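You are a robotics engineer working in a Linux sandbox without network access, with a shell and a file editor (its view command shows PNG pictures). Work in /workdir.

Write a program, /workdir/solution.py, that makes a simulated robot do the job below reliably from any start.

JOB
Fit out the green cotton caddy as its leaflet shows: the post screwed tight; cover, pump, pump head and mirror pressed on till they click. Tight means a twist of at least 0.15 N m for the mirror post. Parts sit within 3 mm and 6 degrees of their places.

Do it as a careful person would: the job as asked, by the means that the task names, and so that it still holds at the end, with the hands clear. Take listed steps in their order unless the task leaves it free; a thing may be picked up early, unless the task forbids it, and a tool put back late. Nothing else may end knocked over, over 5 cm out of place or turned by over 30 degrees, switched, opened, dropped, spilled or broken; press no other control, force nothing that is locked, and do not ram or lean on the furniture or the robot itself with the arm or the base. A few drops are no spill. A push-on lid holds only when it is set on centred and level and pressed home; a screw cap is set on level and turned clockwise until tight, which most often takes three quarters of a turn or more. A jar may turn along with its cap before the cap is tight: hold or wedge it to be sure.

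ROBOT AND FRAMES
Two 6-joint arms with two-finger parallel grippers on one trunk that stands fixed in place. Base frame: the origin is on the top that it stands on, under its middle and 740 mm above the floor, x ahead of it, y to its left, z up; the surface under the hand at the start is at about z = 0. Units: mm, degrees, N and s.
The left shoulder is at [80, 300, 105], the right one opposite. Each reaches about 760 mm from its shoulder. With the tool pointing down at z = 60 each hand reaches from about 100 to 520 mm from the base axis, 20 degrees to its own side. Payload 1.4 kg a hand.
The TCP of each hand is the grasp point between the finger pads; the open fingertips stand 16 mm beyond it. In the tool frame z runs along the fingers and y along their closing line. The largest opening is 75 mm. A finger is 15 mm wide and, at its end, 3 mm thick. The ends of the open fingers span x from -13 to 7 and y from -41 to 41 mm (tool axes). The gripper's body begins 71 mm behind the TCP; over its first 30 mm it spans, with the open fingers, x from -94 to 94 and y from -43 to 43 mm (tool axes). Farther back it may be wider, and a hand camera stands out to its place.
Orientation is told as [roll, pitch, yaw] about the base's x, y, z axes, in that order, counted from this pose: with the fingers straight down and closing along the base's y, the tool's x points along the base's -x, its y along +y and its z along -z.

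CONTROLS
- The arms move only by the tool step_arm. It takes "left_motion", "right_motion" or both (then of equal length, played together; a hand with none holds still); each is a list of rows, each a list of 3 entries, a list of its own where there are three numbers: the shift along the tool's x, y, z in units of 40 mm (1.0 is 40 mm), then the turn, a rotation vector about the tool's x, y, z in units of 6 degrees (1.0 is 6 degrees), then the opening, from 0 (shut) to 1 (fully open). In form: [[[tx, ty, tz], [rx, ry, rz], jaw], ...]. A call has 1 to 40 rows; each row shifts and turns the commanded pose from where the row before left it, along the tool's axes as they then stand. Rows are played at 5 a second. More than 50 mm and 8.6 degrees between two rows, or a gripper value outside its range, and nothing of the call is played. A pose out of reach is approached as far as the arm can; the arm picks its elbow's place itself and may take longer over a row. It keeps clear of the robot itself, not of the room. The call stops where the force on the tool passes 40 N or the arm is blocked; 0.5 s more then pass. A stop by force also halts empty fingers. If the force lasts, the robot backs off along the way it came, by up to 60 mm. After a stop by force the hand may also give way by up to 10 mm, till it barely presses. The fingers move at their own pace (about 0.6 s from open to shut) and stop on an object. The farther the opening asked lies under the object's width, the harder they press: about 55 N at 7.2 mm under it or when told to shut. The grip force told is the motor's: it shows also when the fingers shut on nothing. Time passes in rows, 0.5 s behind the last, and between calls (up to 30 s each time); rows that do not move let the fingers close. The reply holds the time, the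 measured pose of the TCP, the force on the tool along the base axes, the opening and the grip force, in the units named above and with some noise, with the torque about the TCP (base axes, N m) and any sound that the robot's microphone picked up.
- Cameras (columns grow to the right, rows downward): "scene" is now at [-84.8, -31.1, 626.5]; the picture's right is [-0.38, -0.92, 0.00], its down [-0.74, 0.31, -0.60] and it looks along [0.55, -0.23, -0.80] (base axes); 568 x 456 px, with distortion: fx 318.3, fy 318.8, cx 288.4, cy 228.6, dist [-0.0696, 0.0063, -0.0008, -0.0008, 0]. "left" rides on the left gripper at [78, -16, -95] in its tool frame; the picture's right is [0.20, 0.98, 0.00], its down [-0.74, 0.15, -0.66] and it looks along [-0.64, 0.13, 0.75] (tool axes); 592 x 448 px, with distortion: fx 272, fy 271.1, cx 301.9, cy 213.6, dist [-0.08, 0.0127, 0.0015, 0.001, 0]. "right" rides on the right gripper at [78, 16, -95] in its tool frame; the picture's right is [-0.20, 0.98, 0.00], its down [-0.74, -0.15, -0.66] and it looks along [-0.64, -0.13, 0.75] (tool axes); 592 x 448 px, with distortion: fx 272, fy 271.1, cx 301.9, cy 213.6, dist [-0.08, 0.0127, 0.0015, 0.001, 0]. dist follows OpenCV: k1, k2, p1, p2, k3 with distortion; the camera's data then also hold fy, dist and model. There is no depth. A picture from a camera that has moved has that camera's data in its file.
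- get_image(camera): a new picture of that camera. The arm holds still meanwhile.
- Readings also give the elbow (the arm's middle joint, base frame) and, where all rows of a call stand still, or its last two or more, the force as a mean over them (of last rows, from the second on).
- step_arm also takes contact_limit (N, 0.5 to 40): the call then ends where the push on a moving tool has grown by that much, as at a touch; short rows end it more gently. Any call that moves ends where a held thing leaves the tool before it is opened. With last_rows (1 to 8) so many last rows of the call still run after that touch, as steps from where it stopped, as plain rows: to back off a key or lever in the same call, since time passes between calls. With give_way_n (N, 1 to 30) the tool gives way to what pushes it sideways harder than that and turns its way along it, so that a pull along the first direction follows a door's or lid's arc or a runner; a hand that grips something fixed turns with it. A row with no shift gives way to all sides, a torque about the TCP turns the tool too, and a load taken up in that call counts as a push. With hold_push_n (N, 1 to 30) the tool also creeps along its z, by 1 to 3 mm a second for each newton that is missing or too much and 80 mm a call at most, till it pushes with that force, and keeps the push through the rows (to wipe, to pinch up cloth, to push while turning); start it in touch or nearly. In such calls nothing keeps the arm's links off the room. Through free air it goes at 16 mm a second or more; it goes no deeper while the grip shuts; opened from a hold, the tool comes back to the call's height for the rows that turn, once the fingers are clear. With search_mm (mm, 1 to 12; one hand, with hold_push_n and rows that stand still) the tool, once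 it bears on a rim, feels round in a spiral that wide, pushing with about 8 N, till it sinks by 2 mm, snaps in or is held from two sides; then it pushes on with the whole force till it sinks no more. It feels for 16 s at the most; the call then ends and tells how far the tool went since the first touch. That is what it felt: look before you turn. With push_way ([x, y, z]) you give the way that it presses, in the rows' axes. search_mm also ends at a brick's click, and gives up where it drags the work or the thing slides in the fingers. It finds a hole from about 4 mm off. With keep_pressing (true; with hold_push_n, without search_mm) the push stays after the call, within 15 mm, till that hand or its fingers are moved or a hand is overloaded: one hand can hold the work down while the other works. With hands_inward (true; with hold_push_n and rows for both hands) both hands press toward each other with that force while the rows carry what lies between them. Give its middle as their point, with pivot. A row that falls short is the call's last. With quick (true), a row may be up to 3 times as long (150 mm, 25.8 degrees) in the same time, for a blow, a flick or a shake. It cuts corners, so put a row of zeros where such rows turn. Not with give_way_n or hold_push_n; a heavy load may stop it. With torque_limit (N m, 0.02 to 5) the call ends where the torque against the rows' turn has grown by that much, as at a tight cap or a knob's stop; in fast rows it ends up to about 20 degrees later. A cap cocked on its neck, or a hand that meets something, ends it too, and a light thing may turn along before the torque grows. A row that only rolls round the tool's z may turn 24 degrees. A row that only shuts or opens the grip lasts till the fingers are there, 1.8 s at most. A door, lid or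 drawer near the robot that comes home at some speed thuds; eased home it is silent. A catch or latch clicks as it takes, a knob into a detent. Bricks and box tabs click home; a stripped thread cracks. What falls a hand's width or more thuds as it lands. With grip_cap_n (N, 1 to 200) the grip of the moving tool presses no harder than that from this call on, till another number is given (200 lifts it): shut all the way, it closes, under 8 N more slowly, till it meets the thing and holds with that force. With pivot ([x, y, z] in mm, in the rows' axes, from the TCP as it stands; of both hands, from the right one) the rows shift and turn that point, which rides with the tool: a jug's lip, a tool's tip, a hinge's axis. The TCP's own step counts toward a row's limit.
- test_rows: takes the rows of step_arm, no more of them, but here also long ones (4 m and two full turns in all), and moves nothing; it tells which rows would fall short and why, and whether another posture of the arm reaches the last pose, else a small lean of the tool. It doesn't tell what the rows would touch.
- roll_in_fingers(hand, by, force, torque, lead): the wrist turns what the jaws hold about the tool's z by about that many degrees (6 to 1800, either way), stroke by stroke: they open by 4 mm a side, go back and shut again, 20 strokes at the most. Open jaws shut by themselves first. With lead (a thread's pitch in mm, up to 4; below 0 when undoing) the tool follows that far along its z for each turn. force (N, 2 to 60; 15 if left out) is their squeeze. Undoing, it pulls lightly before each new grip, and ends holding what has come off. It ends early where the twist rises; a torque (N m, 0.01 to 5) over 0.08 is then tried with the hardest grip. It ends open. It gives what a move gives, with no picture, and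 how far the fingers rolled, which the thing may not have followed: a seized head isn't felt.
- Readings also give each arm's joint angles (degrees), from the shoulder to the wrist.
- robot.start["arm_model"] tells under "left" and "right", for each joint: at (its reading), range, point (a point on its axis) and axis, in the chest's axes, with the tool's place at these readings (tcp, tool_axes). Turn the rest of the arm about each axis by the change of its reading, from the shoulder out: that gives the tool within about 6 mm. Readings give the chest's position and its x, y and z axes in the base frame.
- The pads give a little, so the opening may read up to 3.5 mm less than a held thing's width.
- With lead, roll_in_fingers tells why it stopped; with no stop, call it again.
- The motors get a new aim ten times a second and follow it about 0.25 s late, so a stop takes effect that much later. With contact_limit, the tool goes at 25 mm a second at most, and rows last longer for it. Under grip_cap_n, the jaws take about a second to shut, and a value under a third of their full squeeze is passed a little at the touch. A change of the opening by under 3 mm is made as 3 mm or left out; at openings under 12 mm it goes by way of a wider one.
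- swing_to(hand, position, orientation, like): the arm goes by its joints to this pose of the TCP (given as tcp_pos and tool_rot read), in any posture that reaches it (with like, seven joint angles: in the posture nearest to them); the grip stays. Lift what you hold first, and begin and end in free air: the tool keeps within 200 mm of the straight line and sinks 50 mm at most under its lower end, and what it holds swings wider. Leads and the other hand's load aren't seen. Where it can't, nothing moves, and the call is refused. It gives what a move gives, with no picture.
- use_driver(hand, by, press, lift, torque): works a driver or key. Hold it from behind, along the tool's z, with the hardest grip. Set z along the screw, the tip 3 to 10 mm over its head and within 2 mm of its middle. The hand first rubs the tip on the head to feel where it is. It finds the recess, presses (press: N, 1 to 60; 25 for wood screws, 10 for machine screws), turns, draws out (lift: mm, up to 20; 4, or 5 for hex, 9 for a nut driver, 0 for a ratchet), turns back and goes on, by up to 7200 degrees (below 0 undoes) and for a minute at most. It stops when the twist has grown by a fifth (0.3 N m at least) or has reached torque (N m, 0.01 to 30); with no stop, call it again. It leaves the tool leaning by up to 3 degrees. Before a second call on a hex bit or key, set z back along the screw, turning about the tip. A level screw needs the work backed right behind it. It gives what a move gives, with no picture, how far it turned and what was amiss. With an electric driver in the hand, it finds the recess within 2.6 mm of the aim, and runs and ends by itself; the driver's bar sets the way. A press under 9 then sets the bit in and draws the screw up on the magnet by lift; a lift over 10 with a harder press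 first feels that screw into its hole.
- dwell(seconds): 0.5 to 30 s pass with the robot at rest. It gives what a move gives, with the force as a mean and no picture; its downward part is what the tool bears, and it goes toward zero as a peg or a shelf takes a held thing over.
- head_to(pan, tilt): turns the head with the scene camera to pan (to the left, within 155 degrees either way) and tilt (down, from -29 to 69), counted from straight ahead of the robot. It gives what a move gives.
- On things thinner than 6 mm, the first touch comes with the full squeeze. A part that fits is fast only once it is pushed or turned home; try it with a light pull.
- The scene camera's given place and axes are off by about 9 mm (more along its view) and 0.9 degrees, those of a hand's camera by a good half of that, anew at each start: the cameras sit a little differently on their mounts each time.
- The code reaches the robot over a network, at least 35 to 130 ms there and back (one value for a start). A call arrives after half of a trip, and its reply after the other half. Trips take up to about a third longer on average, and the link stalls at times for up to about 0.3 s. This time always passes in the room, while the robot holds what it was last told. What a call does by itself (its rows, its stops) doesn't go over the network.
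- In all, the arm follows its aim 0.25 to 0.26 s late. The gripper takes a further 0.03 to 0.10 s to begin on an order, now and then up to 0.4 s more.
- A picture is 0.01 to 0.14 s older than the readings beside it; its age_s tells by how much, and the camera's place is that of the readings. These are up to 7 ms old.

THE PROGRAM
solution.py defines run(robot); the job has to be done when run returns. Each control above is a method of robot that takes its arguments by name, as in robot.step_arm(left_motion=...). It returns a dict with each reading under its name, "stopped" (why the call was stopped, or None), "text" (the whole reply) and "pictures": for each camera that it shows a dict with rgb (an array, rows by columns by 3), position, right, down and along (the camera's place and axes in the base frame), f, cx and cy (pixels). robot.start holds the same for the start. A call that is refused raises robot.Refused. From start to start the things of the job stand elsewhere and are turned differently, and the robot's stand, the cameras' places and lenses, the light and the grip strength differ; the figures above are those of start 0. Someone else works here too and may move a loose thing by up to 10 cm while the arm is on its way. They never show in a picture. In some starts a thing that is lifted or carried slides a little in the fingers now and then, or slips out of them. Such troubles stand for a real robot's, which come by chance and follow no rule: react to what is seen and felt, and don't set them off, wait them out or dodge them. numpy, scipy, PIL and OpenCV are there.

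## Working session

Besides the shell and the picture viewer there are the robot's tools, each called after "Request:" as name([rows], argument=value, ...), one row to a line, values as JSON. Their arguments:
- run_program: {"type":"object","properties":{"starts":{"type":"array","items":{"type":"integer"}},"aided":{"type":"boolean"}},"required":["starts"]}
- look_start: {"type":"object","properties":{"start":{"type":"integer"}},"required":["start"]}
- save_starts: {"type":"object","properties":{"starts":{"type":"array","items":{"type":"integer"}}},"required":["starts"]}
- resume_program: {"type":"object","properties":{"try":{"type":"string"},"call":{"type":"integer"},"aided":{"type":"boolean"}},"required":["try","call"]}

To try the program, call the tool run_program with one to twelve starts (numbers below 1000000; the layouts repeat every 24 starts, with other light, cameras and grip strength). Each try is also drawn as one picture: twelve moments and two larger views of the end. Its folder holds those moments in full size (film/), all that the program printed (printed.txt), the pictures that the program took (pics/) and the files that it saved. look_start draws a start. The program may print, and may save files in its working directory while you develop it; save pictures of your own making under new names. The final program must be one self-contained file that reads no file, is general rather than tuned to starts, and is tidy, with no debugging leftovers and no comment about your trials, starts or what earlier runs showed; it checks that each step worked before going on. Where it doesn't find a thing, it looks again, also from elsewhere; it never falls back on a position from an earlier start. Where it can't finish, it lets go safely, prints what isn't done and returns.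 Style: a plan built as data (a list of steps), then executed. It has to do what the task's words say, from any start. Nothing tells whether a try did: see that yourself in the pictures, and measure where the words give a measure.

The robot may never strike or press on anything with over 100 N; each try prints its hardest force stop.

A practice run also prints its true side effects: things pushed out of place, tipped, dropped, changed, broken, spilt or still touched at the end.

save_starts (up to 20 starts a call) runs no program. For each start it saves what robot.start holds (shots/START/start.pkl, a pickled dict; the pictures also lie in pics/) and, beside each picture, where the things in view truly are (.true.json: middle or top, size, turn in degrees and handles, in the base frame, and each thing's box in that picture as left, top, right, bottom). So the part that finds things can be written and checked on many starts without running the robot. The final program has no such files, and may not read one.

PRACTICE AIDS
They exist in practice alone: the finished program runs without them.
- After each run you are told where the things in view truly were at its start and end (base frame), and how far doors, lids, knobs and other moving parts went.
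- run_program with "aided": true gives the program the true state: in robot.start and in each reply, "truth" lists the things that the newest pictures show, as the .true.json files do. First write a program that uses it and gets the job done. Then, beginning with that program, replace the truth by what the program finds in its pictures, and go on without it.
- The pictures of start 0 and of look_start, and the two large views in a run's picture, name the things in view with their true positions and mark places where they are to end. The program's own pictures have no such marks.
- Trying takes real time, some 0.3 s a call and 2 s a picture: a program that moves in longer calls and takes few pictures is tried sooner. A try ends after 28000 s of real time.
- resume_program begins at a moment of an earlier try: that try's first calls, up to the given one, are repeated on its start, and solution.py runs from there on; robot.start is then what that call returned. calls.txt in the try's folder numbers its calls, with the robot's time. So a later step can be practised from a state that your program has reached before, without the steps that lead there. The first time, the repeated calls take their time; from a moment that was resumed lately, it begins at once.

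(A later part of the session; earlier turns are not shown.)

```bash
cd /workdir; ls; ls src dev; wc -l src/* solution.py; cat src/70_job*
```

```text
dev
pics
runs
shots
solution.py
src
src_024
src_025
src_033
src_rack
start0
v
dev:
a1.py
a2.py
a4.py
armfit.py
armfit2.py
armfit3.py
armfit4.py
ba.pkl
ba.py
base.py
bill.py
build.sh
cadfit.py
cal.pkl
calls.py
carve.py
check.py
d1.py
d2.py
dims.py
e1.py
e2.py
e3.py
e4.py
ends.py
explore_head.py
f1.py
f2.py
final.py
fing.py
g1.py
goff.py
hooks.py
lib.py
m1.pkl
m1.py
m2.py
m3.py
m4.py
mkscenes.py
mkviews.py
q.py
r1.py
r2.py
resume.py
scenes.pkl
seated.py
selfcol.py
sheet.py
show.py
slips.py
snap.py
sub.py
t1.py
t2.py
t3.py
t4.py
t5.py
t6.py
tab.py
tr.py
views.pkl
vis0.py
x1.py
x2.py
x3.py
x4.py
x5.py
x6.py
x7.py
x8.py

src:
10_geom.py
20_shapes.py
25_things.py
27_plan.py
30_pictures.py
40_arms.py
50_room.py
55_choice.py
58_search.py
60_setup.py
70_job.py
    97 src/10_geom.py
   182 src/20_shapes.py
    44 src/25_things.py
    47 src/27_plan.py
   233 src/30_pictures.py
   281 src/40_arms.py
   131 src/50_room.py
   135 src/55_choice.py
   128 src/58_search.py
    34 src/60_setup.py
   634 src/70_job.py
  1923 solution.py
  3869 total
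# ---------------------------------------------------------------- the job

ATTEMPTS = 6
PECKS = (0, 0, 0, .7, -.7, 0, 1.4, -1.4, 0, .7, -.7, 2.1, -2.1, 0, 1.4, -1.4)   # side steps while feeling for a way in
FORCES = {'press': (8, 12, 16, 20, 25, 30, 35), 'set': (3, 6, 9), 'screw': (0, 3)}
TIGHT = .24     # N m


class Hold:
    """A part in a hand. Its pose in the tool's frame is measured anew in each picture, starting from the anchor."""

    def __init__(self, name, choice, anchor, home):
        self.name, self.choice, self.arm, self.home = name, choice, choice.arm, home
        self.grip, self.shape = GRIPS[kind(name)], SHAPES[kind(name)]
        self.anchor = self.pose = anchor

    def lost(self):
        return self.arm.reading('width') < self.grip.width * .6 or 'left the tool' in self.arm.reply['text']

    def foot(self):
        return (self.arm.tool() @ self.pose)[:3, 3]

    def tool_for(self, seat):
        """The tool's pose that has the part upright on this seat."""
        return seat @ self.choice.release @ inv(self.pose @ self.choice.grasp)

    def seated(self, seat):
        """The part's pose once it stands on this seat."""
        return seat @ self.choice.release @ inv(self.choice.grasp)

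    def load(self):
        return moved(self.pose, self.shape.hull)

    def lower_by(self, height):
        """Corrects the part's height, as felt at a touch, without changing where it shows in the picture."""
        sight = (self.pose - self.arm.camera_in_hand)[:3, 3]
        shift = pose(-height * sight / (sight @ self.pose[:3, 2]))
        self.anchor, self.pose = shift @ self.pose, shift @ self.pose


class Job:
    def __init__(self, robot):
        self.robot, self.room, self.first_poses, self.traces = robot, Room(), {}, {}
        self.arms = {side: Arm(robot, side) for side in ('right', 'left')}
        self.arms['left'].twin, self.arms['right'].twin = self.arms.values()
        self.view, self.scene_error, self.scene_gain, self.calibrated = None, np.eye(4), None, False
        self.fitted, self.fallen, self.misses, self.hold, self.attempt = [], [], [], None, 0

    def travel(self, arm, goal, load=None, wanted=16, room=None):
        for leg in (room or self.room).route(arm, goal, load, wanted):
            arm.play(leg)

    def park(self, arm):
        if apart(arm.tool(), PARKS[arm.side]) > 50:
            self.travel(arm, PARKS[arm.side], wanted=25)
        if not arm.rests:
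            arm.settle(PARKS[arm.side])

    # ---- getting ready

    def get_ready(self):
        for arm in self.arms.values():
            start = arm.tool()
            lifted = tool_pose(start[:3, 3] + [20, 0, 85], heading(start @ DOWN), 25)
            arm.play(arm.line(raised(start, 15)))
            arm.play(arm.line(lifted))
            arm.play(Room.sweep(arm, arm.joints_for(lifted), arm.joints_for(PARKS[arm.side])))
        self.survey()
        for arm in self.arms.values():
            self.persist(self.calibrate, arm)
        self.calibrated = True
        if self.missing():
            self.survey()

    def calibrate(self, arm):
        """Finds an arm's errors from sights of the caddy, and the place of its fingers in its camera."""
        caddy, pictures, seen, misfits = self.room.poses['caddy'], [], [], np.zeros(0)
        arm.grip(75)
        for joints in caddy_views(arm, self.room, 10):
            self.travel(arm, arm.tool_at(joints), wanted=20 if seen else 35)
            arm.settle(arm.tool_at(joints))
            picture, guess = arm.look(), caddy
            arm.mounts.append(twist(inv(arm.chain(arm.joints())[-1]) @ camera_pose(picture.data)))
            for spread in [[8, 8, 8, 3, 3, 3]] * (2 if len(seen) < 3 else 0) + [[4, 4, 4, 1.5, 1.5, 1.5]]:
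                match = self.measure(picture, 'caddy', spread, guess, picture.camera)
                guess = match.pose
            if match.edges > .6 and match.seen > 150:
                pictures.append(picture.data)
                seen.append(inv(picture.camera) @ match.pose)
                misfits = arm.calibrate(pictures, seen, caddy)
        self.park(arm)
        log(arm.side, 'misfits', misfits)
        if (misfits < 3).sum() < 7:
            raise Trouble('the %s hand does not see the caddy where it should' % arm.side)
        blend = dict(picture.data, rgb=np.mean([data['rgb'] for data in pictures], 0))
        fingers = Fit(Picture(blend, np.eye(4), picture.gain), hand_shape(75), inv(arm.camera_in_hand),
                      [1.5, 1.5, 2, .1, .1, .1]).match()
        log('  fingers', twist(fingers.pose @ arm.camera_in_hand), np.round(fingers[1:], 2).tolist())
        arm.camera_in_hand = inv(fingers.pose)

    # ---- finding the things

    def missing(self):
        return [step for step in PLAN if step.part not in self.room.poses]

    def ruled_out(self, name, frame):
        """Whether a hand has twice looked in vain for such a part at this pose."""
        return sum(kind(name) == kind(other) and apart(frame, wrong) < 15 for other, wrong in self.misses) > 1

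    def overview(self, view=HEAD_VIEWS[0]):
        if view != self.view:
            self.view = pan, tilt = view
            self.robot.head_to(pan=pan, tilt=tilt)
        data = self.robot.get_image(camera='scene')['pictures']['scene']
        picture = Picture(data, camera_pose(data) @ self.scene_error, self.scene_gain)
        picture.own = np.vstack([arm.planes() for arm in self.arms.values()])
        self.scene_gain = picture.gain
        return picture

    def lookouts(self):
        """Pictures of the table, from one place after another."""
        for view in HEAD_VIEWS:
            picture, usual = self.overview(view), view == HEAD_VIEWS[0]
            if self.find_caddy(picture, 6 if usual else 30):
                if usual:
                    self.scene_error = inv(camera_pose(picture.data)) @ picture.camera
                yield picture
        for arm in self.arms.values() if self.calibrated else ():
            for lookout in arm.tool_at(LOOKOUTS[arm.side]):
                self.travel(arm, lookout, wanted=40)
                yield arm.look()
            self.park(arm)

    def survey(self):
        """Finds everything that is not yet fitted, looking on from elsewhere while a part is missing."""
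        poses = self.room.poses
        loose = [name for name in LOOSE if name not in self.fitted]
        before = {name: poses.pop(name) for name in loose if name in poses}
        lost = [name for name in self.traces if name not in before or lies(before[name])]
        for picture in self.lookouts():
            self.find_stands(picture)
            picture.blockers = np.vstack([picture.own, self.room.blockers()])
            wanted = [name for name in loose if name not in poses]
            for name, frame in sight_loose(picture, self.room, wanted, self.traces, lost, self.ruled_out).items():
                still = name in before and name not in lost and apart(before[name], frame) < 6
                poses[name] = before[name] if still else frame
            lost = list(self.traces)
            for step in self.missing():
                if step.part in self.first_poses and PLAN.index(step) == len(self.fitted):
                    self.find_on_seat(picture, step)
            log('SURVEY missing', [step.part for step in self.missing()], survey_errors(self))
            if not self.missing():
                break
        if 'caddy' not in poses:
            raise Trouble('the caddy is not to be seen')
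        self.first_poses, self.traces = dict(poses, **self.first_poses), dict(poses, **self.traces)

    def find_caddy(self, picture, tolerance):
        """Finds the caddy in a scene picture, and by it corrects the pose of that picture's camera."""
        poses, picture.blockers = self.room.poses, picture.own
        parts = [(SHAPES[kind(name)], inv(poses['caddy']) @ poses[name]) for name in self.fitted]
        found = sight_caddy(picture, SHAPES['caddy'].loaded(parts))
        if found is not None:
            known = poses.setdefault('caddy', flattened(found))
            if apart(found, known) > tolerance or abs(heading(inv(known) @ found)) > tolerance / 3:
                self.move_caddy(flattened(found))
            picture.camera = poses['caddy'] @ inv(found) @ picture.camera
        return found is not None

    def find_stands(self, picture):
        """Finds the leaflet, and the rack with the parts that stand in it."""
        poses, picture.blockers = self.room.poses, picture.own
        stored = {name: seat for name, seat in RACK_SEATS.items() if name not in self.fitted}
        rack = SHAPES['rack'].loaded([(SHAPES[name], seat) for name, seat in stored.items()])
        for name, shape, turns, step, contents in (('leaflet', SHAPES['leaflet'], np.arange(-12, 13, 6), 10, {}),
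                                                   ('rack', rack, np.arange(-36, 37, 8), 6, stored)):
            if not poses.keys() >= {name, *contents}:
                found = sightings(picture, shape, turns, step, 3)
                if found and found[0].merit > 1.1:
                    poses[name] = found[0].pose
                for part, seat in contents.items() if name in poses else ():
                    if not self.ruled_out(part, poses[name] @ seat):
                        poses[part] = poses[name] @ seat

    def find_on_seat(self, picture, step):
        """Looks whether a part that has left the fingers stands on its seat."""
        seat = self.seat(step)
        match = self.measure(picture, step.part, [1, 1, 3, 0, 0, 0], seat)
        log('  on seat', step.part, twist(inv(seat) @ match.pose), np.round(match[1:], 2).tolist())
        if match.edges > .4 and match.colour > .4 and match.seen > 20 and not self.ruled_out(step.part, seat):
            self.room.poses[step.part] = match.pose
            if step.finish in ('set', 'slide') and (match.pose - seat)[2, 3] < 4:
                self.fitted.append(step.part)

    def watch(self):
        """Makes sure that nothing has been moved since the last survey."""
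        picture = self.overview()
        for name in [name for name in ['caddy'] + LOOSE if name in self.room.poses and name not in self.fitted]:
            match = self.measure(picture, name, [3, 3, 0, 0, 0, 10 * (name == 'bottle')])
            if match.share > .5 and (match.edges < .5 if name == 'caddy' else match.edges < .33 and match.bare > .5):
                log('  WATCH', name, np.round(match[1:], 2).tolist())
                raise Trouble('the %s has been moved' % name)

    # ---- measuring

    def measure(self, picture, name, spread, guess=None, about=None):
        """Fits a thing to a picture, minding what stands in front of it."""
        shape, guess = SHAPES[kind(name)], self.room.poses[name] if guess is None else guess
        about = shape.middle(guess) if about is None and lies(guess) else about
        blockers = [picture.own, self.room.blockers([name])]
        if self.hold and self.hold.name != name:
            blockers.append(self.hold.shape.opaque @ inv(picture.tool @ self.hold.pose))
        picture.blockers = np.vstack(blockers)
        return Fit(picture, shape, guess, spread, about).match()

    def move_caddy(self, frame):
        change = frame @ inv(self.room.poses['caddy'])
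        for name in ['caddy'] + self.fitted:
            self.room.poses[name] = change @ self.room.poses[name]

    def seat(self, step):
        return pose(moved(self.room.poses[step.host], step.seat), (0, 0, heading(self.room.poses['caddy'])))

    def see_seat(self, picture, step, first):
        """The step's seat as this picture shows it. The first look also follows the caddy where it has shifted."""
        seat, width = self.seat(step), 3 if first else 1.5
        caddy = self.measure(picture, 'caddy', [width, width, .7, .2, .2, width / 3], about=flattened(seat))
        log('  caddy', twist(inv(seat) @ caddy.pose @ inv(self.room.poses['caddy']) @ seat), np.round(caddy[1:], 2).tolist())
        seen = caddy.edges > .35 and caddy.seen > 60
        shift = caddy.pose @ inv(self.room.poses['caddy']) if seen else np.eye(4)
        if step.host != 'caddy':
            play, guess = PLAY[step.host] + (not seen), shift @ self.room.poses[step.host]
            host = self.measure(picture, step.host, [play, play, .5, .5, .5, .5], guess, shift @ seat)
            log('  host', twist(inv(shift @ seat) @ host.pose @ inv(guess) @ shift @ seat), np.round(host[1:], 2).tolist())
            if host.edges > .35 and host.seen > 20:
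                shift = host.pose @ inv(guess) @ shift
            elif not seen:
                raise Trouble('the %s is not where it was' % step.host)
        elif not seen:
            raise Trouble('the caddy is not where it was')
        if first and seen and caddy.seen > 150:
            self.move_caddy(flattened(caddy.pose))
        return flattened(shift @ seat, (shift @ seat)[2, 3])

    def see_part(self, picture, name, width, least):
        """Measures a part where it stands; gives the match, or None if less than this share of its edges shows."""
        frame = self.room.poses[name]
        flat = lies(frame) or name != 'cup' and GRIPS[kind(name)].turns is not None
        leaning = 4 * (not lies(frame) and (name in ('brush', 'spatula') or lean(frame) > 7))
        turns = (0, -30, 30) if name == 'bottle' and width > 3 and not lies(frame) else (0,)
        match = max((self.measure(picture, name, [width, width, .6, leaning, leaning, 1.5 * width * flat],
                                  frame @ spin(2, turn)) for turn in turns), key=lambda match: match.edges)
        log('  part', name, twist(inv(frame) @ match.pose), np.round(match[1:], 2).tolist())
        if match.edges > least and match.seen > 30:
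            self.room.poses[name] = raised(match.pose, frame[2, 3] - match.pose[2, 3])
            return match

    def see_held(self, picture):
        """Measures the held part in the fingers, and notices when it has slid there."""
< truncated lines 371-448 >
... name, 12, .45)):
            if name not in self.fitted:
                self.misses.append((name, poses.pop(name)))
            raise Trouble('the %s is not where it was' % name)

    def grasp(self, name, choice):
        """Lowers the hand round a part, looking as it goes, and shuts the fingers on it."""
        arm, grip, poses, bias = choice.arm, GRIPS[kind(name)], self.room.poses, np.zeros(3)
        arm.slide(raised(poses[name] @ choice.grasp, self.headroom(arm, poses[name] @ choice.grasp, name) - 8))
        above = self.see_part(arm.look(), name, 1.5, .4)
        for _ in range(3):
            arm.descend(pose(bias) @ poses[name] @ choice.grasp)
            picture = arm.look()
            match = self.see_part(picture, name, 1.5, .4 if grip.width > 6 or not above else above.edges - .12)
            frame = match.pose if match else poses[name]
            short = (frame @ choice.grasp - picture.tool)[:3, 3]
            log('  grasp off', twist(inv(frame @ choice.grasp) @ picture.tool))
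            if norm(short) < 3:
                break
            bias = np.clip(bias + .7 * short, -4, 4)
        if norm(short) > 6:
            raise Trouble('the hand does not get down to the %s' % name)
        if not self.attempt:
            self.watch()
        width, held = arm.shut(grip.force), inv(picture.tool) @ frame
        log('  width', width, arm.reading('grip_force'))
        if not grip.width * .6 < width < grip.width + 3:
            raise Trouble('the fingers did not close on the %s' % name)
        self.hold = Hold(name, choice, pose((0, -(held @ [0, 0, grip.height, 1])[1], 0)) @ held, poses.pop(name))

    def lift(self):
        arm = self.hold.arm
        arm.slide(raised(arm.tool_at(arm.target), lift_from(self.hold.home)), 10)
        self.see_held(arm.look())

    def pass_rim(self, step, seat, rim):
        """Pecks with the held part till it sinks past a rim at this height over the seat; gives the seat."""
        hold, arm, bias = self.hold, self.hold.arm, np.zeros(3)
        aim = hold.tool_for(seat)
        arm.slide(raised(aim, rim + 4), 4)
        seat = self.line_up(step)
        log('  at', rim, count(0), hold.foot() - seat[:3, 3])
        for aside in PECKS:
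            aim = pose(aside * unit(aim[:3, 0] * [1, 1, 0])) @ hold.tool_for(seat)
            clear = raised(arm.tool(), max(0, rim + 2 - (hold.foot() - seat[:3, 3])[2]))
            arm.follow(arm.joints_for(np.array([clear] + [pose(bias + [0, 0, rim + z]) @ aim for z in (5, 5, 3)])))
            bias[:2] = np.clip(bias[:2] - .7 * (arm.tool() @ hold.pose - aim @ hold.pose)[:2, 3], -5, 5)
            arm.follow(arm.joints_for(np.array([pose(bias + [0, 0, rim + z]) @ aim for z in (2, 1, -1, -3, -5, -7)])))
            seat = self.line_up(step)
            over = (hold.foot() - seat[:3, 3])[2] - rim
            log('  at', rim, count(), hold.foot() - seat[:3, 3], 'bias', bias, arm.reading('ft_force'))
            if over < -2.5:
                return seat
            hold.lower_by(np.clip(.7 * over, 0, 3))
        raise Trouble('the %s does not go in' % step.part)

    def press_home(self, step, seat):
        """Lowers the held part on to its seat and presses as its step needs; tells whether it is home."""
        hold, arm, point = self.hold, self.hold.arm, seat[:3, 3]
        if step.finish == 'slide':
            arm.slide(raised(hold.tool_for(seat), step.rims[0] - 14), 4)
            return True
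        arm.slide(hold.tool_for(seat), 4)
        for force in FORCES[step.finish]:
            arm.push(point, [force] * 3)
            short = (hold.foot() - point)[2]
            log('  push', force, hold.foot() - point, arm.reading('ft_force'))
            home = {'press': arm.clicked, 'screw': short < 5.5,
                    'set': short < 2.5 or force == FORCES['set'][-1] and short < step.rims[-1] - 6}[step.finish]
            if home:
                break
        arm.push(point, [0] * 2)
        log('  low', hold.foot() - point)
        return home

    def place(self, step):
        """Takes the held part to its seat and sets or presses it in."""
        hold, arm = self.hold, self.hold.arm
        self.travel(arm, raised(hold.tool_for(self.seat(step)), step.rims[0] + 16), hold.load(), wanted=12)
        seat, arm.clicked = self.line_up(step, True), False
        for rim in step.rims:
            seat = self.pass_rim(step, seat, rim)
        for _ in range(3):
            if self.press_home(step, seat):
                hold.home = hold.seated(self.seat(step))
                return self.fitted.append(step.part)
            over = (hold.foot() - seat[:3, 3])[2] - step.rims[-1]
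            hold.lower_by(over * (abs(over) < 4))
            seat = self.pass_rim(step, seat, step.rims[-1])
        raise Trouble('the %s does not go home' % step.part)

    def let_go(self, spare=7):
        """Opens the fingers round the held part, which stands at its home, and lifts the hand off it."""
        hold, arm = self.hold, self.hold.arm
        arm.play(arm.joints()[None])
        arm.grip(hold.grip.width + spare)
        self.room.poses[hold.name], self.traces[hold.name], self.hold = hold.home, hold.home, None
        arm.slide(raised(arm.tool(), self.headroom(arm, arm.tool(), hold.name)), 8)

    def hold_caddy(self, arm, post):
        """Sets the shut fingers into the caddy's far well and presses on its floor."""
        tool, room = choose_press(self.room, arm, post)
        if tool is None:
            raise Trouble('the %s hand cannot hold the caddy' % arm.side)
        arm.grip(0, PRESSER.force)
        self.travel(arm, raised(tool, 30), room=room)
        arm.slide(tool)
        arm.push(moved(tool, [0, 0, PRESSER.depth]), [4, 8, 10, 10])
        log('  holding', lean(tool @ DOWN), heading(tool @ DOWN), arm.reading('ft_force'))

    @staticmethod
    def stroke(arm, foot, way):
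        """The joint angles that turn the tool round the upright through this point, as far as the arm can."""
        level = tool_pose((*foot[:2], arm.tool()[2, 3]), heading(arm.tool() @ DOWN))
        path = arm.joints_for(level @ spin(2, way * np.arange(0, 250, 6)))
        return path[:np.argmax(np.r_[arm.margin(path), 0][1:] < 4) + 1]

    def screw(self):
        """Turns the held post clockwise, stroke by stroke, until the wrist bends under the twist."""
        arm, foot = self.hold.arm, self.hold.home[:3, 3]
        self.hold_caddy(arm.twin, foot)
        for _ in range(14):
            path = self.stroke(arm, foot, 1)
            for part in np.array_split(path, 1 + len(path) // 11):
                part = np.vstack([part, part[-1:]])
                arm.follow(part, 3 * arm.bends(part, foot))
                log('  turn', _, 'z', round(arm.tool()[2, 3], 1), 'twist', round((arm.target - arm.joints())[5] * STIFFNESS[5], 2), arm.reading('ft_torque') * 100)
                if (arm.target - arm.joints())[5] * STIFFNESS[5] > TIGHT:
                    return
            arm.play(arm.joints()[None])
            arm.grip(40)
            arm.follow(self.stroke(arm, foot, -1))
            arm.shake(arm.tool_at(arm.target))
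            arm.shut(45)
        raise Trouble('the post does not get tight')

    def do(self, step):
        """Carries out a step of the plan, or what is left of it after a trouble."""
        name = step.part
        if name in self.fitted and step.finish != 'screw':
            return
        if self.strayed('caddy'):
            self.drag_caddy_back()
        if name not in self.fitted and self.may_have_fallen(name):
            self.find_fallen(name)
        if name not in self.room.poses:
            raise Trouble('the %s is not to be seen' % name)
        if lies(self.room.poses[name]):
            self.stand_up(name)
        if self.strayed(name) and not self.chooser(step, self.seat(step))(self.arms.values()):
            self.bring_back(name)
        choice = self.approach(name, self.chooser(step, self.seat(step)))
        self.grasp(name, choice)
        if name not in self.fitted:
            self.lift()
            self.place(step)
        if step.finish == 'screw':
            self.screw()
            self.stand_back()
        else:
            self.let_go()
        if step.finish in ('set', 'slide'):
            self.inspect(choice.arm, step)

    # ---- when something goes wrong

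    def strayed(self, name):
        return name not in self.fitted and apart(self.room.poses[name], self.first_poses[name]) > 25

    def may_have_fallen(self, name):
        poses = self.room.poses
        return name in self.traces and (name in self.fallen or self.attempt > 1 or lies(poses.get(name, np.eye(4))))

    def find_fallen(self, name):
        """Finds how a part rests by looking at it closely: where the survey saw it, and where it was before."""
        poses, shape, found = self.room.poses, SHAPES[kind(name)], []
        guesses, trace = [poses[name]] if name in poses else [], flattened(shape.middle(self.traces[name]))
        for guess in guesses + [trace] * all(apart(shape.middle(guess), trace) > 15 for guess in guesses):
            arm, tool = choose_view(self.room, self.arms.values(), name, shape.middle(guess))
            if arm is not None:
                self.park(arm.twin)
                arm.grip(75)
                self.travel(arm, tool)
                picture = arm.look()
                picture.blockers = np.vstack([picture.own, self.room.blockers([name])])
                found += sight_fallen(picture, self.room, name, guess)
                log('  FALLEN', guess[:3, 3], round(lean(guess)), [(round(float(s.merit), 2), s.pose[:3, 3].round(), round(lean(s.pose))) for s in sorted(found, key=lambda s: -s.merit)[:2]])
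        self.misses += [(name, poses.pop(name)) for _ in guesses]
        if found:
            poses[name] = self.traces[name] = max(found, key=lambda sighting: sighting.merit).pose

    def drag_caddy_back(self):
        """Draws the caddy by the wall of a free well to where it first stood, if the way there is free."""
        poses, goal = self.room.poses, self.first_poses['caddy']
        way = np.vstack([moved(frame, SHAPES['caddy'].hull[::2]) for frame in between(poses['caddy'], goal, 10, 3)])
        pinch = choose_pinch(self.room, self.arms.values(), self.fitted, goal)
        log('DRAG', twist(inv(poses['caddy']) @ goal), pinch and pinch[0].side, self.room.distances(way, ['caddy'] + self.fitted).min())
        if pinch is None or self.room.distances(way, ['caddy'] + self.fitted).min() < 2:
            return
        arm, grip, tool = pinch
        self.stand_back()
        arm.grip(grip.width + SPARE)
        self.travel(arm, raised(poses['caddy'] @ tool, 30))
        self.see_seat(arm.look(), Step('wall', 'caddy', tool[:3, 3], (), None), True)
        arm.slide(poses['caddy'] @ tool)
        if arm.shut(grip.force) < grip.width * .6:
            raise Trouble('the fingers did not close on the caddy')
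        for force in range(4, 24, 3):
            rest, path = (goal @ tool - arm.tool())[:3, 3] * [1, 1, 0], arm.line(goal @ tool, 8)
            log('  drag', force, rest, arm.reading('ft_force'), twist(inv(goal @ tool) @ arm.tool()))
            if norm(rest) < 6:
                break
            arm.follow(path, arm.bends(path, arm.tool_at(path)[:, :3, 3], force * unit(rest) + [0, 0, 3]))
        arm.play(arm.joints()[None])
        arm.grip(grip.width + SPARE)
        self.move_caddy(flattened(arm.tool() @ inv(tool)))
        self.stand_back()
        self.survey()

    def bring_back(self, name):
        """Returns a part to where it first stood, from a place where the hand that has to fit it cannot take it."""
        home = self.first_poses[name]
        if self.room.distances(moved(home, SHAPES[kind(name)].hull), [name]).min() > 3:
            self.shift(name, self.chooser(Step(name, None, None, (6,), 'set'), home))

    def stand_up(self, name):
        """Stands a part that lies on its side up again, where it is or where a part has stood before."""
        spots = [SHAPES[kind(name)].middle(self.room.poses[name])]
        spots += [flattened(self.first_poses[other]) for other in [name] + self.fitted if other in LOOSE]
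        for _ in range(3):
            self.shift(name, lambda arms: choose_righting(self.room, arms, name, spots))
            if not lies(self.room.poses[name]):
                return
        raise Trouble('the %s cannot be stood up' % name)

    def shift(self, name, chooser):
        """Brings a part to another pose on the table."""
        choice = self.approach(name, chooser)
        self.grasp(name, choice)
        self.lift()
        self.put_down(self.hold.seated(choice.goal))

    def put_down(self, home):
        """Sets the held part down at this pose."""
        hold, arm, lift = self.hold, self.hold.arm, lift_from(home)
        self.travel(arm, raised(home @ inv(hold.pose), lift), hold.load(), wanted=12)
        hold.home = home
        with suppress(Trouble):
            self.see_held(arm.look())
        arm.shake(raised(home @ inv(hold.pose), lift - 8))
        arm.slide(home @ inv(hold.pose), 4)
        log('  down', twist(inv(home) @ arm.tool() @ hold.pose))
        self.let_go(SPARE)

    def stand_back(self):
        """Empties the hands and takes them out of the way."""
        if self.hold and self.hold.name in self.fitted:
            self.let_go()
        elif self.hold and not self.hold.lost():
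            self.put_down(self.hold.home)
        elif self.hold:
            self.fallen.append(self.hold.name)
            self.traces[self.hold.name], self.hold = pose(self.hold.foot()), None
        for arm in self.arms.values():
            if arm.opening == 0 and arm.reading('width') > 2:
                arm.grip(arm.reading('width') + SPARE)
            self.park(arm)

    def persist(self, action, subject):
        """Does something; after a trouble it stands back, looks at everything anew and tries again."""
        for self.attempt in range(ATTEMPTS):
            try:
                for arm in self.arms.values() if self.attempt > 1 else ():
                    arm.doubt_aim()
                if self.attempt:
                    self.stand_back()
                    self.survey()
                return action(subject)
            except Trouble as trouble:
                log('TROUBLE', trouble)
                if self.attempt == ATTEMPTS - 1:
                    raise
                print('Trying again: %s.' % trouble)


def run(robot):
    job, undone = Job(robot), list(PLAN)
    try:
        job.get_ready()
        while undone:
            job.persist(job.do, undone[0])
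            del undone[0]
    except (Trouble, robot.Refused) as trouble:
        print('Not fitted: %s (%s).' % (', '.join(step.part for step in undone), trouble))
    try:
        job.stand_back()
    except (Trouble, robot.Refused) as trouble:
        print('The hands are not clear: %s.' % trouble)
```

```bash
cd /workdir; cat src/58_search*; cat src/50_room*
```

```text
# ---------------------------------------------------------------- finding things

WORK_AREA = (100, 620, -460, 360)
LOOSE = [step.part for step in PLAN if step.part not in RACK_SEATS] + ['cup']
Sighting = namedtuple('Sighting', 'merit pose')
Offer = namedtuple('Offer', 'name pose gain middle radius')


def scores(picture, shape, frame, step, shifts=np.zeros((1, 3))):
    """How well a shape at this pose, and shifted from there, explains a picture that is blurred to suit the step."""
    edges, (points, paints) = picture.edges(shape, frame, 5 + shape.radius / 20), picture.faces(shape, frame)
    skip, sigma = 1 + len(points) // 40, step * picture.data['f'] / picture.camera[2, 3] / 2
    pixels = [picture.project(moved(frame, spots) + shifts[:, None]) for spots in (edges.points, points[::skip])]
    return picture.score(edges, *pixels, paints[::skip], sigma)


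def sightings_at(picture, shape, guesses, step, turning):
    """The poses to which these guesses at a shape on the table can be fitted, best first."""
    found, spread = [], [.8 * step, .8 * step, 0, 0, 0, turning]
    for guess in guesses:
        match = Fit(picture, shape, guess, spread, flattened(shape.middle(guess))).match()
        if match.seen > 15 and match.share > .45:
            found.append(Sighting(scores(picture, shape, match.pose, step)[0] + match.edges, match.pose))
    return sorted(found, key=lambda sighting: -sighting.merit)


def sightings(picture, shape, turns=(0,), step=4, count=6, rest=np.eye(4), area=WORK_AREA):
    """The likeliest poses of a shape that rests on the table in the given way, best first."""
    (x0, x1, y0, y1), size, rows, guesses = area, 20 * step, np.zeros((0, 4)), []
    tile = np.mgrid[-10:10, -10:10, 0:1].reshape(3, -1).T * step + [step / 2, step / 2, 0]
    for x, y, turn in product(np.arange(x0, x1, size) + size / 2, np.arange(y0, y1, size) + size / 2, turns):
        if picture.covers(tile[::19], pose((x, y, 0))).any():
            score = scores(picture, shape, pose((x, y, 0), (0, 0, turn)) @ rest, step, tile)
            rows = np.vstack([rows, np.c_[score, tile[:, :2] + [x, y], np.full(len(tile), turn)]])
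    while len(rows) and len(guesses) < count:
        _, x, y, turn = rows[np.argmax(rows[:, 0])]
        rows = rows[norm(rows[:, 1:3] - [x, y], axis=1) > 20]
        guesses.append(pose((x, y, 0), (0, 0, turn)) @ rest)
    return sightings_at(picture, shape, guesses, step, np.ptp(turns) / len(turns) / 2)


def sight_caddy(picture, shape):
    """The caddy's pose from the green patch that it makes on the table, or None."""
    x0, x1, y0, y1 = WORK_AREA
    spots = np.moveaxis(np.mgrid[x0 - 40:x1 - 100:2, y0:y1:2, 17:18], 0, -1)[:, :, 0]
    green = (sample(picture.map('green', 1), picture.project(spots)) > .5).astype(np.uint8)
    green = cv2.morphologyEx(green, cv2.MORPH_CLOSE, np.ones((7, 7)))
    count, labels, stats, _ = cv2.connectedComponentsWithStats(green)
    if count < 2:
        return None
    patch = spots[labels == 1 + np.argmax(stats[1:, cv2.CC_STAT_AREA])][:, :2]
    middle, (wide, high), angle = cv2.minAreaRect(patch.astype(np.float32))
    fits = [Fit(picture, shape, pose((*middle, 0), (0, 0, angle + 90 * (wide < high) + turn)),
                [6, 6, 8, .5, .5, 2]).match() for turn in (0, 180)]
    best = max(fits, key=lambda match: match.edges)
    return best.pose if best.edges > .45 and best.colour > .6 else None


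def sight_loose(picture, room, names, traces, lost, ruled_out):
    """The poses of these loose things, as far as they show, such that no two share a place.

    The room holds the things already found and traces the poses where the others last were; one that is hidden there
    is taken to have stayed. Lost things may also lie on their sides. ruled_out tells which poses have proved wrong.
    """
    offers = []
    for name in names:
        shape = SHAPES[kind(name)]
        least = 1.25 if shape.radius > 15 else .9
        found = sightings(picture, shape, (0, 30, 60) if name == 'bottle' else (0,))
        if name in traces:
            found += sightings_at(picture, shape, [flattened(traces[name])], 4, 0)
        if name in lost:
            area = np.repeat(traces[name][:2, 3], 2) + [-200, 200, -200, 200]
            found += sightings(picture, shape, np.arange(0, 360, 15), 4, 10, shape.lying(), area)
        elif name in traces and mean(picture.unblocked(shape.hull, traces[name])) < .75:
            found.append(Sighting(least + .15, traces[name]))
        for merit, frame in found:
            distance = apart(frame, traces.get(name, frame))
            gain = merit - least - max(distance / 1e4, (distance - 120) / 400)
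            if gain > 0 and room.distances(moved(frame, shape.hull[::3])).min() > -4 and not ruled_out(name, frame):
                offers.append(Offer(name, frame, gain, shape.middle(frame), shape.radius))
    if not offers:
        return {}
    clashes = np.array([[a.name == b.name or apart(a.middle, b.middle) < .85 * (a.radius + b.radius)
                         for a in offers] for b in offers])
    limit = LinearConstraint(clashes + np.eye(len(offers)) * (len(offers) - 1), ub=len(offers))
    taken = milp([-offer.gain for offer in offers], constraints=limit, integrality=1).x
    return {offer.name: offer.pose for offer, share in zip(offers, taken) if share > .5}


def sight_fallen(picture, room, name, guess):
    """The sightings of a part that has fallen near this pose: upright, leaning or lying."""
    shape, found = SHAPES[kind(name)], []
    spread = [10, 10, 4, 10, 10, 20 * bool(GRIPS[kind(name)].turns)]
    rests = [spin(2, turn) @ rest for rest, step in ((np.eye(4), 60), (shape.tipped(28), 45), (shape.lying(), 30))
             for turn in range(0, 360, step)]
    for frame in [guess] + [room.on_top(shape.middle(guess) @ rest, name) for rest in rests]:
        match = Fit(picture, shape, frame, spread, frame @ pose((0, 0, shape.height / 2))).match()
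        frame = flattened(match.pose, match.pose[2, 3]) if lean(match.pose) < 7 else match.pose
        gap = min((shape.bottom(frame) - level for level in (0, CADDY_TOP, shape.bottom(guess))), key=abs)
        sight, merit = (frame - picture.camera)[:3, 3], scores(picture, shape, match.pose, 2)[0] + match.edges
        if merit > 1.2 and match.edges > .35 and match.share > .45 and shape.bottom(frame) > -8:
            frame = pose(-gap * (abs(gap) < 8) * sight / sight[2]) @ frame
            found.append(Sighting(merit, right_way_round(picture, name, frame) if lies(frame) else frame))
    return found


def right_way_round(picture, name, frame):
    """A lying part's pose, turned end for end if its outline has misled.

    The table shows through a clear part more at its open end, and the bottle's neck stands out from its body.
    """
    shape, eye = SHAPES[kind(name)], picture.camera[:3, 3]
    frames = frame, frame @ pose((0, 0, shape.solids[0].high[0]), (180, 0, 0))

    def see_through(frame):
        end = shape.solids[0].ring(int(name == 'tube'), 5)[0] * [.5, .5, 1]
        return np.median(sample(picture.hue, picture.project(end, frame)) @ [0, 1, -1])

    def neck(frame):
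        points = moved(frame, shape.solids[1].ring(.8, 3)[0] * [.8, .8, 1])
        points = points[~hidden(points + 300 * unit(points - eye), eye, shape.planes[:1] @ inv(frame))]
        return (sample(picture.map('amber'), picture.project(points)) - .5).sum()

    evidence = {'tube': see_through, 'cover': see_through, 'bottle': neck}
    return max(frames, key=evidence[name]) if name in evidence else frame
# ---------------------------------------------------------------- the room

FAR = 60


def kind(name):
    return name.split()[0]


def body_points(side):
    """Points on the gripper's body and on its camera, in the tool's frame."""
    lens = (80, 16 if side == 'right' else -16)
    solids = (block(-135, -58, 50, 45, 'black', at=(-43, 0)), block(-135, -104, 45, 25, 'black', at=(50, 0)),
              block(-116, -78, 19, 19, 'black', 8, lens))
    return np.vstack([np.vstack([s.skin(9)[:, :3], s.ring(1, 6)[0]]) for s in solids])


BODIES = {side: body_points(side) for side in ('left', 'right')}
FINGERS = np.vstack([hand_shape(1).hull[::2], [[x, y, 16] for x in (-6, 0, 6.7) for y in (-3.5, -.5, .5, 3.5)]])


def hand_points(arm, opening):
    fingers = FINGERS + np.sign(FINGERS) * [0, (opening - 1) / 2, 0]
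    return np.vstack([fingers[::-1], BODIES[arm.side][::2]])


class Room:
    """Where the things are believed to be, and how an arm gets about among them."""

    def __init__(self, poses=(), **more):
        self.poses = dict(poses, **more)

    def blockers(self, without=()):
        return np.vstack([np.zeros((0, 26, 4))] + [SHAPES[kind(name)].opaque @ inv(frame)
                                                   for name, frame in self.poses.items() if name not in without])

    def distances(self, points, without=()):
        """How far each point is from the nearest thing, up to FAR."""
        points = np.c_[points, np.ones(len(points))]
        result = np.full(len(points), float(FAR))
        for name, frame in self.poses.items():
            if name not in without:
                shape, local = SHAPES[kind(name)], points @ inv(frame).T
                near = (norm(local[:, :2], axis=1) < shape.radius + FAR) & (local[:, 2] < shape.height + FAR)
                for planes in shape.planes:
                    result[near] = np.minimum(result[near], (local[near] @ planes.T).max(1, initial=-FAR))
        return result

    def on_top(self, frame, name):
        """A part's pose, raised till the part is clear of the other things."""
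        while self.distances(moved(frame, SHAPES[kind(name)].hull), [name]).min() < -6:
            frame = raised(frame, 4)
        return frame

    def clearance(self, arm, joints, points, without=()):
        """The least room round these points of the tool's frame, and round the arm, over a path of joint angles."""
        if arm.margin(joints).min() < 1.5:
            return -FAR
        tools, (_, elbow, wrist, side, _) = arm.tool_at(joints), arm.chain(joints)
        hand = (points @ tools[:, :3, :3].transpose(0, 2, 1) + tools[:, None, :3, 3]).reshape(-1, 3)
        links = [elbow + k * (wrist - elbow) for k in np.linspace(0, 1, 7)] + [side, side @ pose((-55, 0, 0))]
        links = np.vstack(links)[:, :3, 3]
        return min(self.distances(hand, without).min(), 2 * (self.distances(links, without).min() - 40))

    def route(self, arm, goal, load, wanted):
        """The legs of a way to a pose of the tool, with the wanted room round it: up, across and down.

        An empty hand goes high over everything; a load, given by its points, is kept low.
        """
        ends = np.array([arm.target, arm.joints_for(goal)])
        if arm.margin(ends[1]) < 0:
            raise Trouble('a pose is out of the %s hand\'s reach' % arm.side)
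        points = np.vstack([hand_points(arm, float(arm.reading('width')))] + [load] * (load is not None))
        rooms = [self.clearance(arm, end[None], points) for end in ends]
        best, levels = (-FAR, None), arm.tool_at(ends)[:, 2, 3]
        wish = max(130, levels[1]) if load is None else 0
        for height in sorted(np.arange(levels.min(), 300, 15), key=lambda h: max(h - wish, 2 * (wish - h))):
            up, down = (self.ascent(arm, end, height) for end in ends)
            if up is None or down is None:
                continue
            upright = min(wanted + 2 + self.clearance(arm, leg, points) - min(6, end)
                          for leg, end in zip((up, down), rooms))
            for across in self.crossings(arm, up[-1], down[-1], load is not None) if upright > best[0] else ():
                floor = min((points @ tool[2, :3]).min() + tool[2, 3] for tool in arm.tool_at(across))
                room = min(self.clearance(arm, across, points), floor + 4, upright)
                if room > best[0]:
                    best = (room, [leg for leg in (up[1:], across[1:], down[-2::-1]) if len(leg)])
                if room >= wanted:
                    return best[1]
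        if best[0] < 6:
            raise Trouble('there is no free way for the %s hand' % arm.side)
        return best[1]

    @staticmethod
    def ascent(arm, joints, height):
        """Joint angles that take the tool up to this height; it tilts outward where the arm needs that."""
        path, start, tilt = [joints], arm.tool_at(joints), 0
        outward = unit(start[:3, 3] - arm.foot[:3, 3])
        axis = unit(np.cross(outward, [0, 0, 1]))
        for lift in np.linspace(0, height - start[2, 3], 2 + max(0, int((height - start[2, 3]) / 20)))[1:]:
            while lift > 0:
                joints = arm.joints_for(pose(start[:3, 3] + [0, 0, lift], axis * tilt) @ pose(turn=start[:3, :3]))
                if arm.margin(joints) >= 2.5:
                    path.append(joints)
                    break
                tilt += 2
                if tilt > 30:
                    return None

    @staticmethod
    def sweep(arm, start, end, step=25, pull=0):
        """Joint angles from start to end; pull draws the arm in and up on the way."""
        ends = arm.tool_at(np.array([start, end]))
        count = 2 + int(max(norm(ends[1, :3, 3] - ends[0, :3, 3]) / step, abs(end - start).max() * 4 / step))
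        share = np.linspace(0, 1, count)[:, None]
        return start + share * (end - start) + np.sin(np.pi * share) * [0, -pull, .6 * pull, 0, 0, 0]

    def crossings(self, arm, start, end, loaded):
        """Ways from start to end, as joint angles. A load goes slowly, and round things rather than over them."""
        if not loaded:
            return [self.sweep(arm, start, end, pull=pull) for pull in (0, 15)]
        ways = [self.sweep(arm, start, end, 12)]
        tools, share = arm.tool_at(ways[0]), np.linspace(0, 1, len(ways[0]))[:, None]
        first, line = tools[0, :3, 3].copy(), (tools[-1] - tools[0])[:3, 3]
        for bow in (0, 30, -30, 60, -60, 90, -90, 120, -120):
            tools[:, :3, 3] = first + share * line + bow * np.sin(np.pi * share) * unit(np.cross(line, [0, 0, 1]))
            ways.append(arm.joints_for(tools))
        return ways
```

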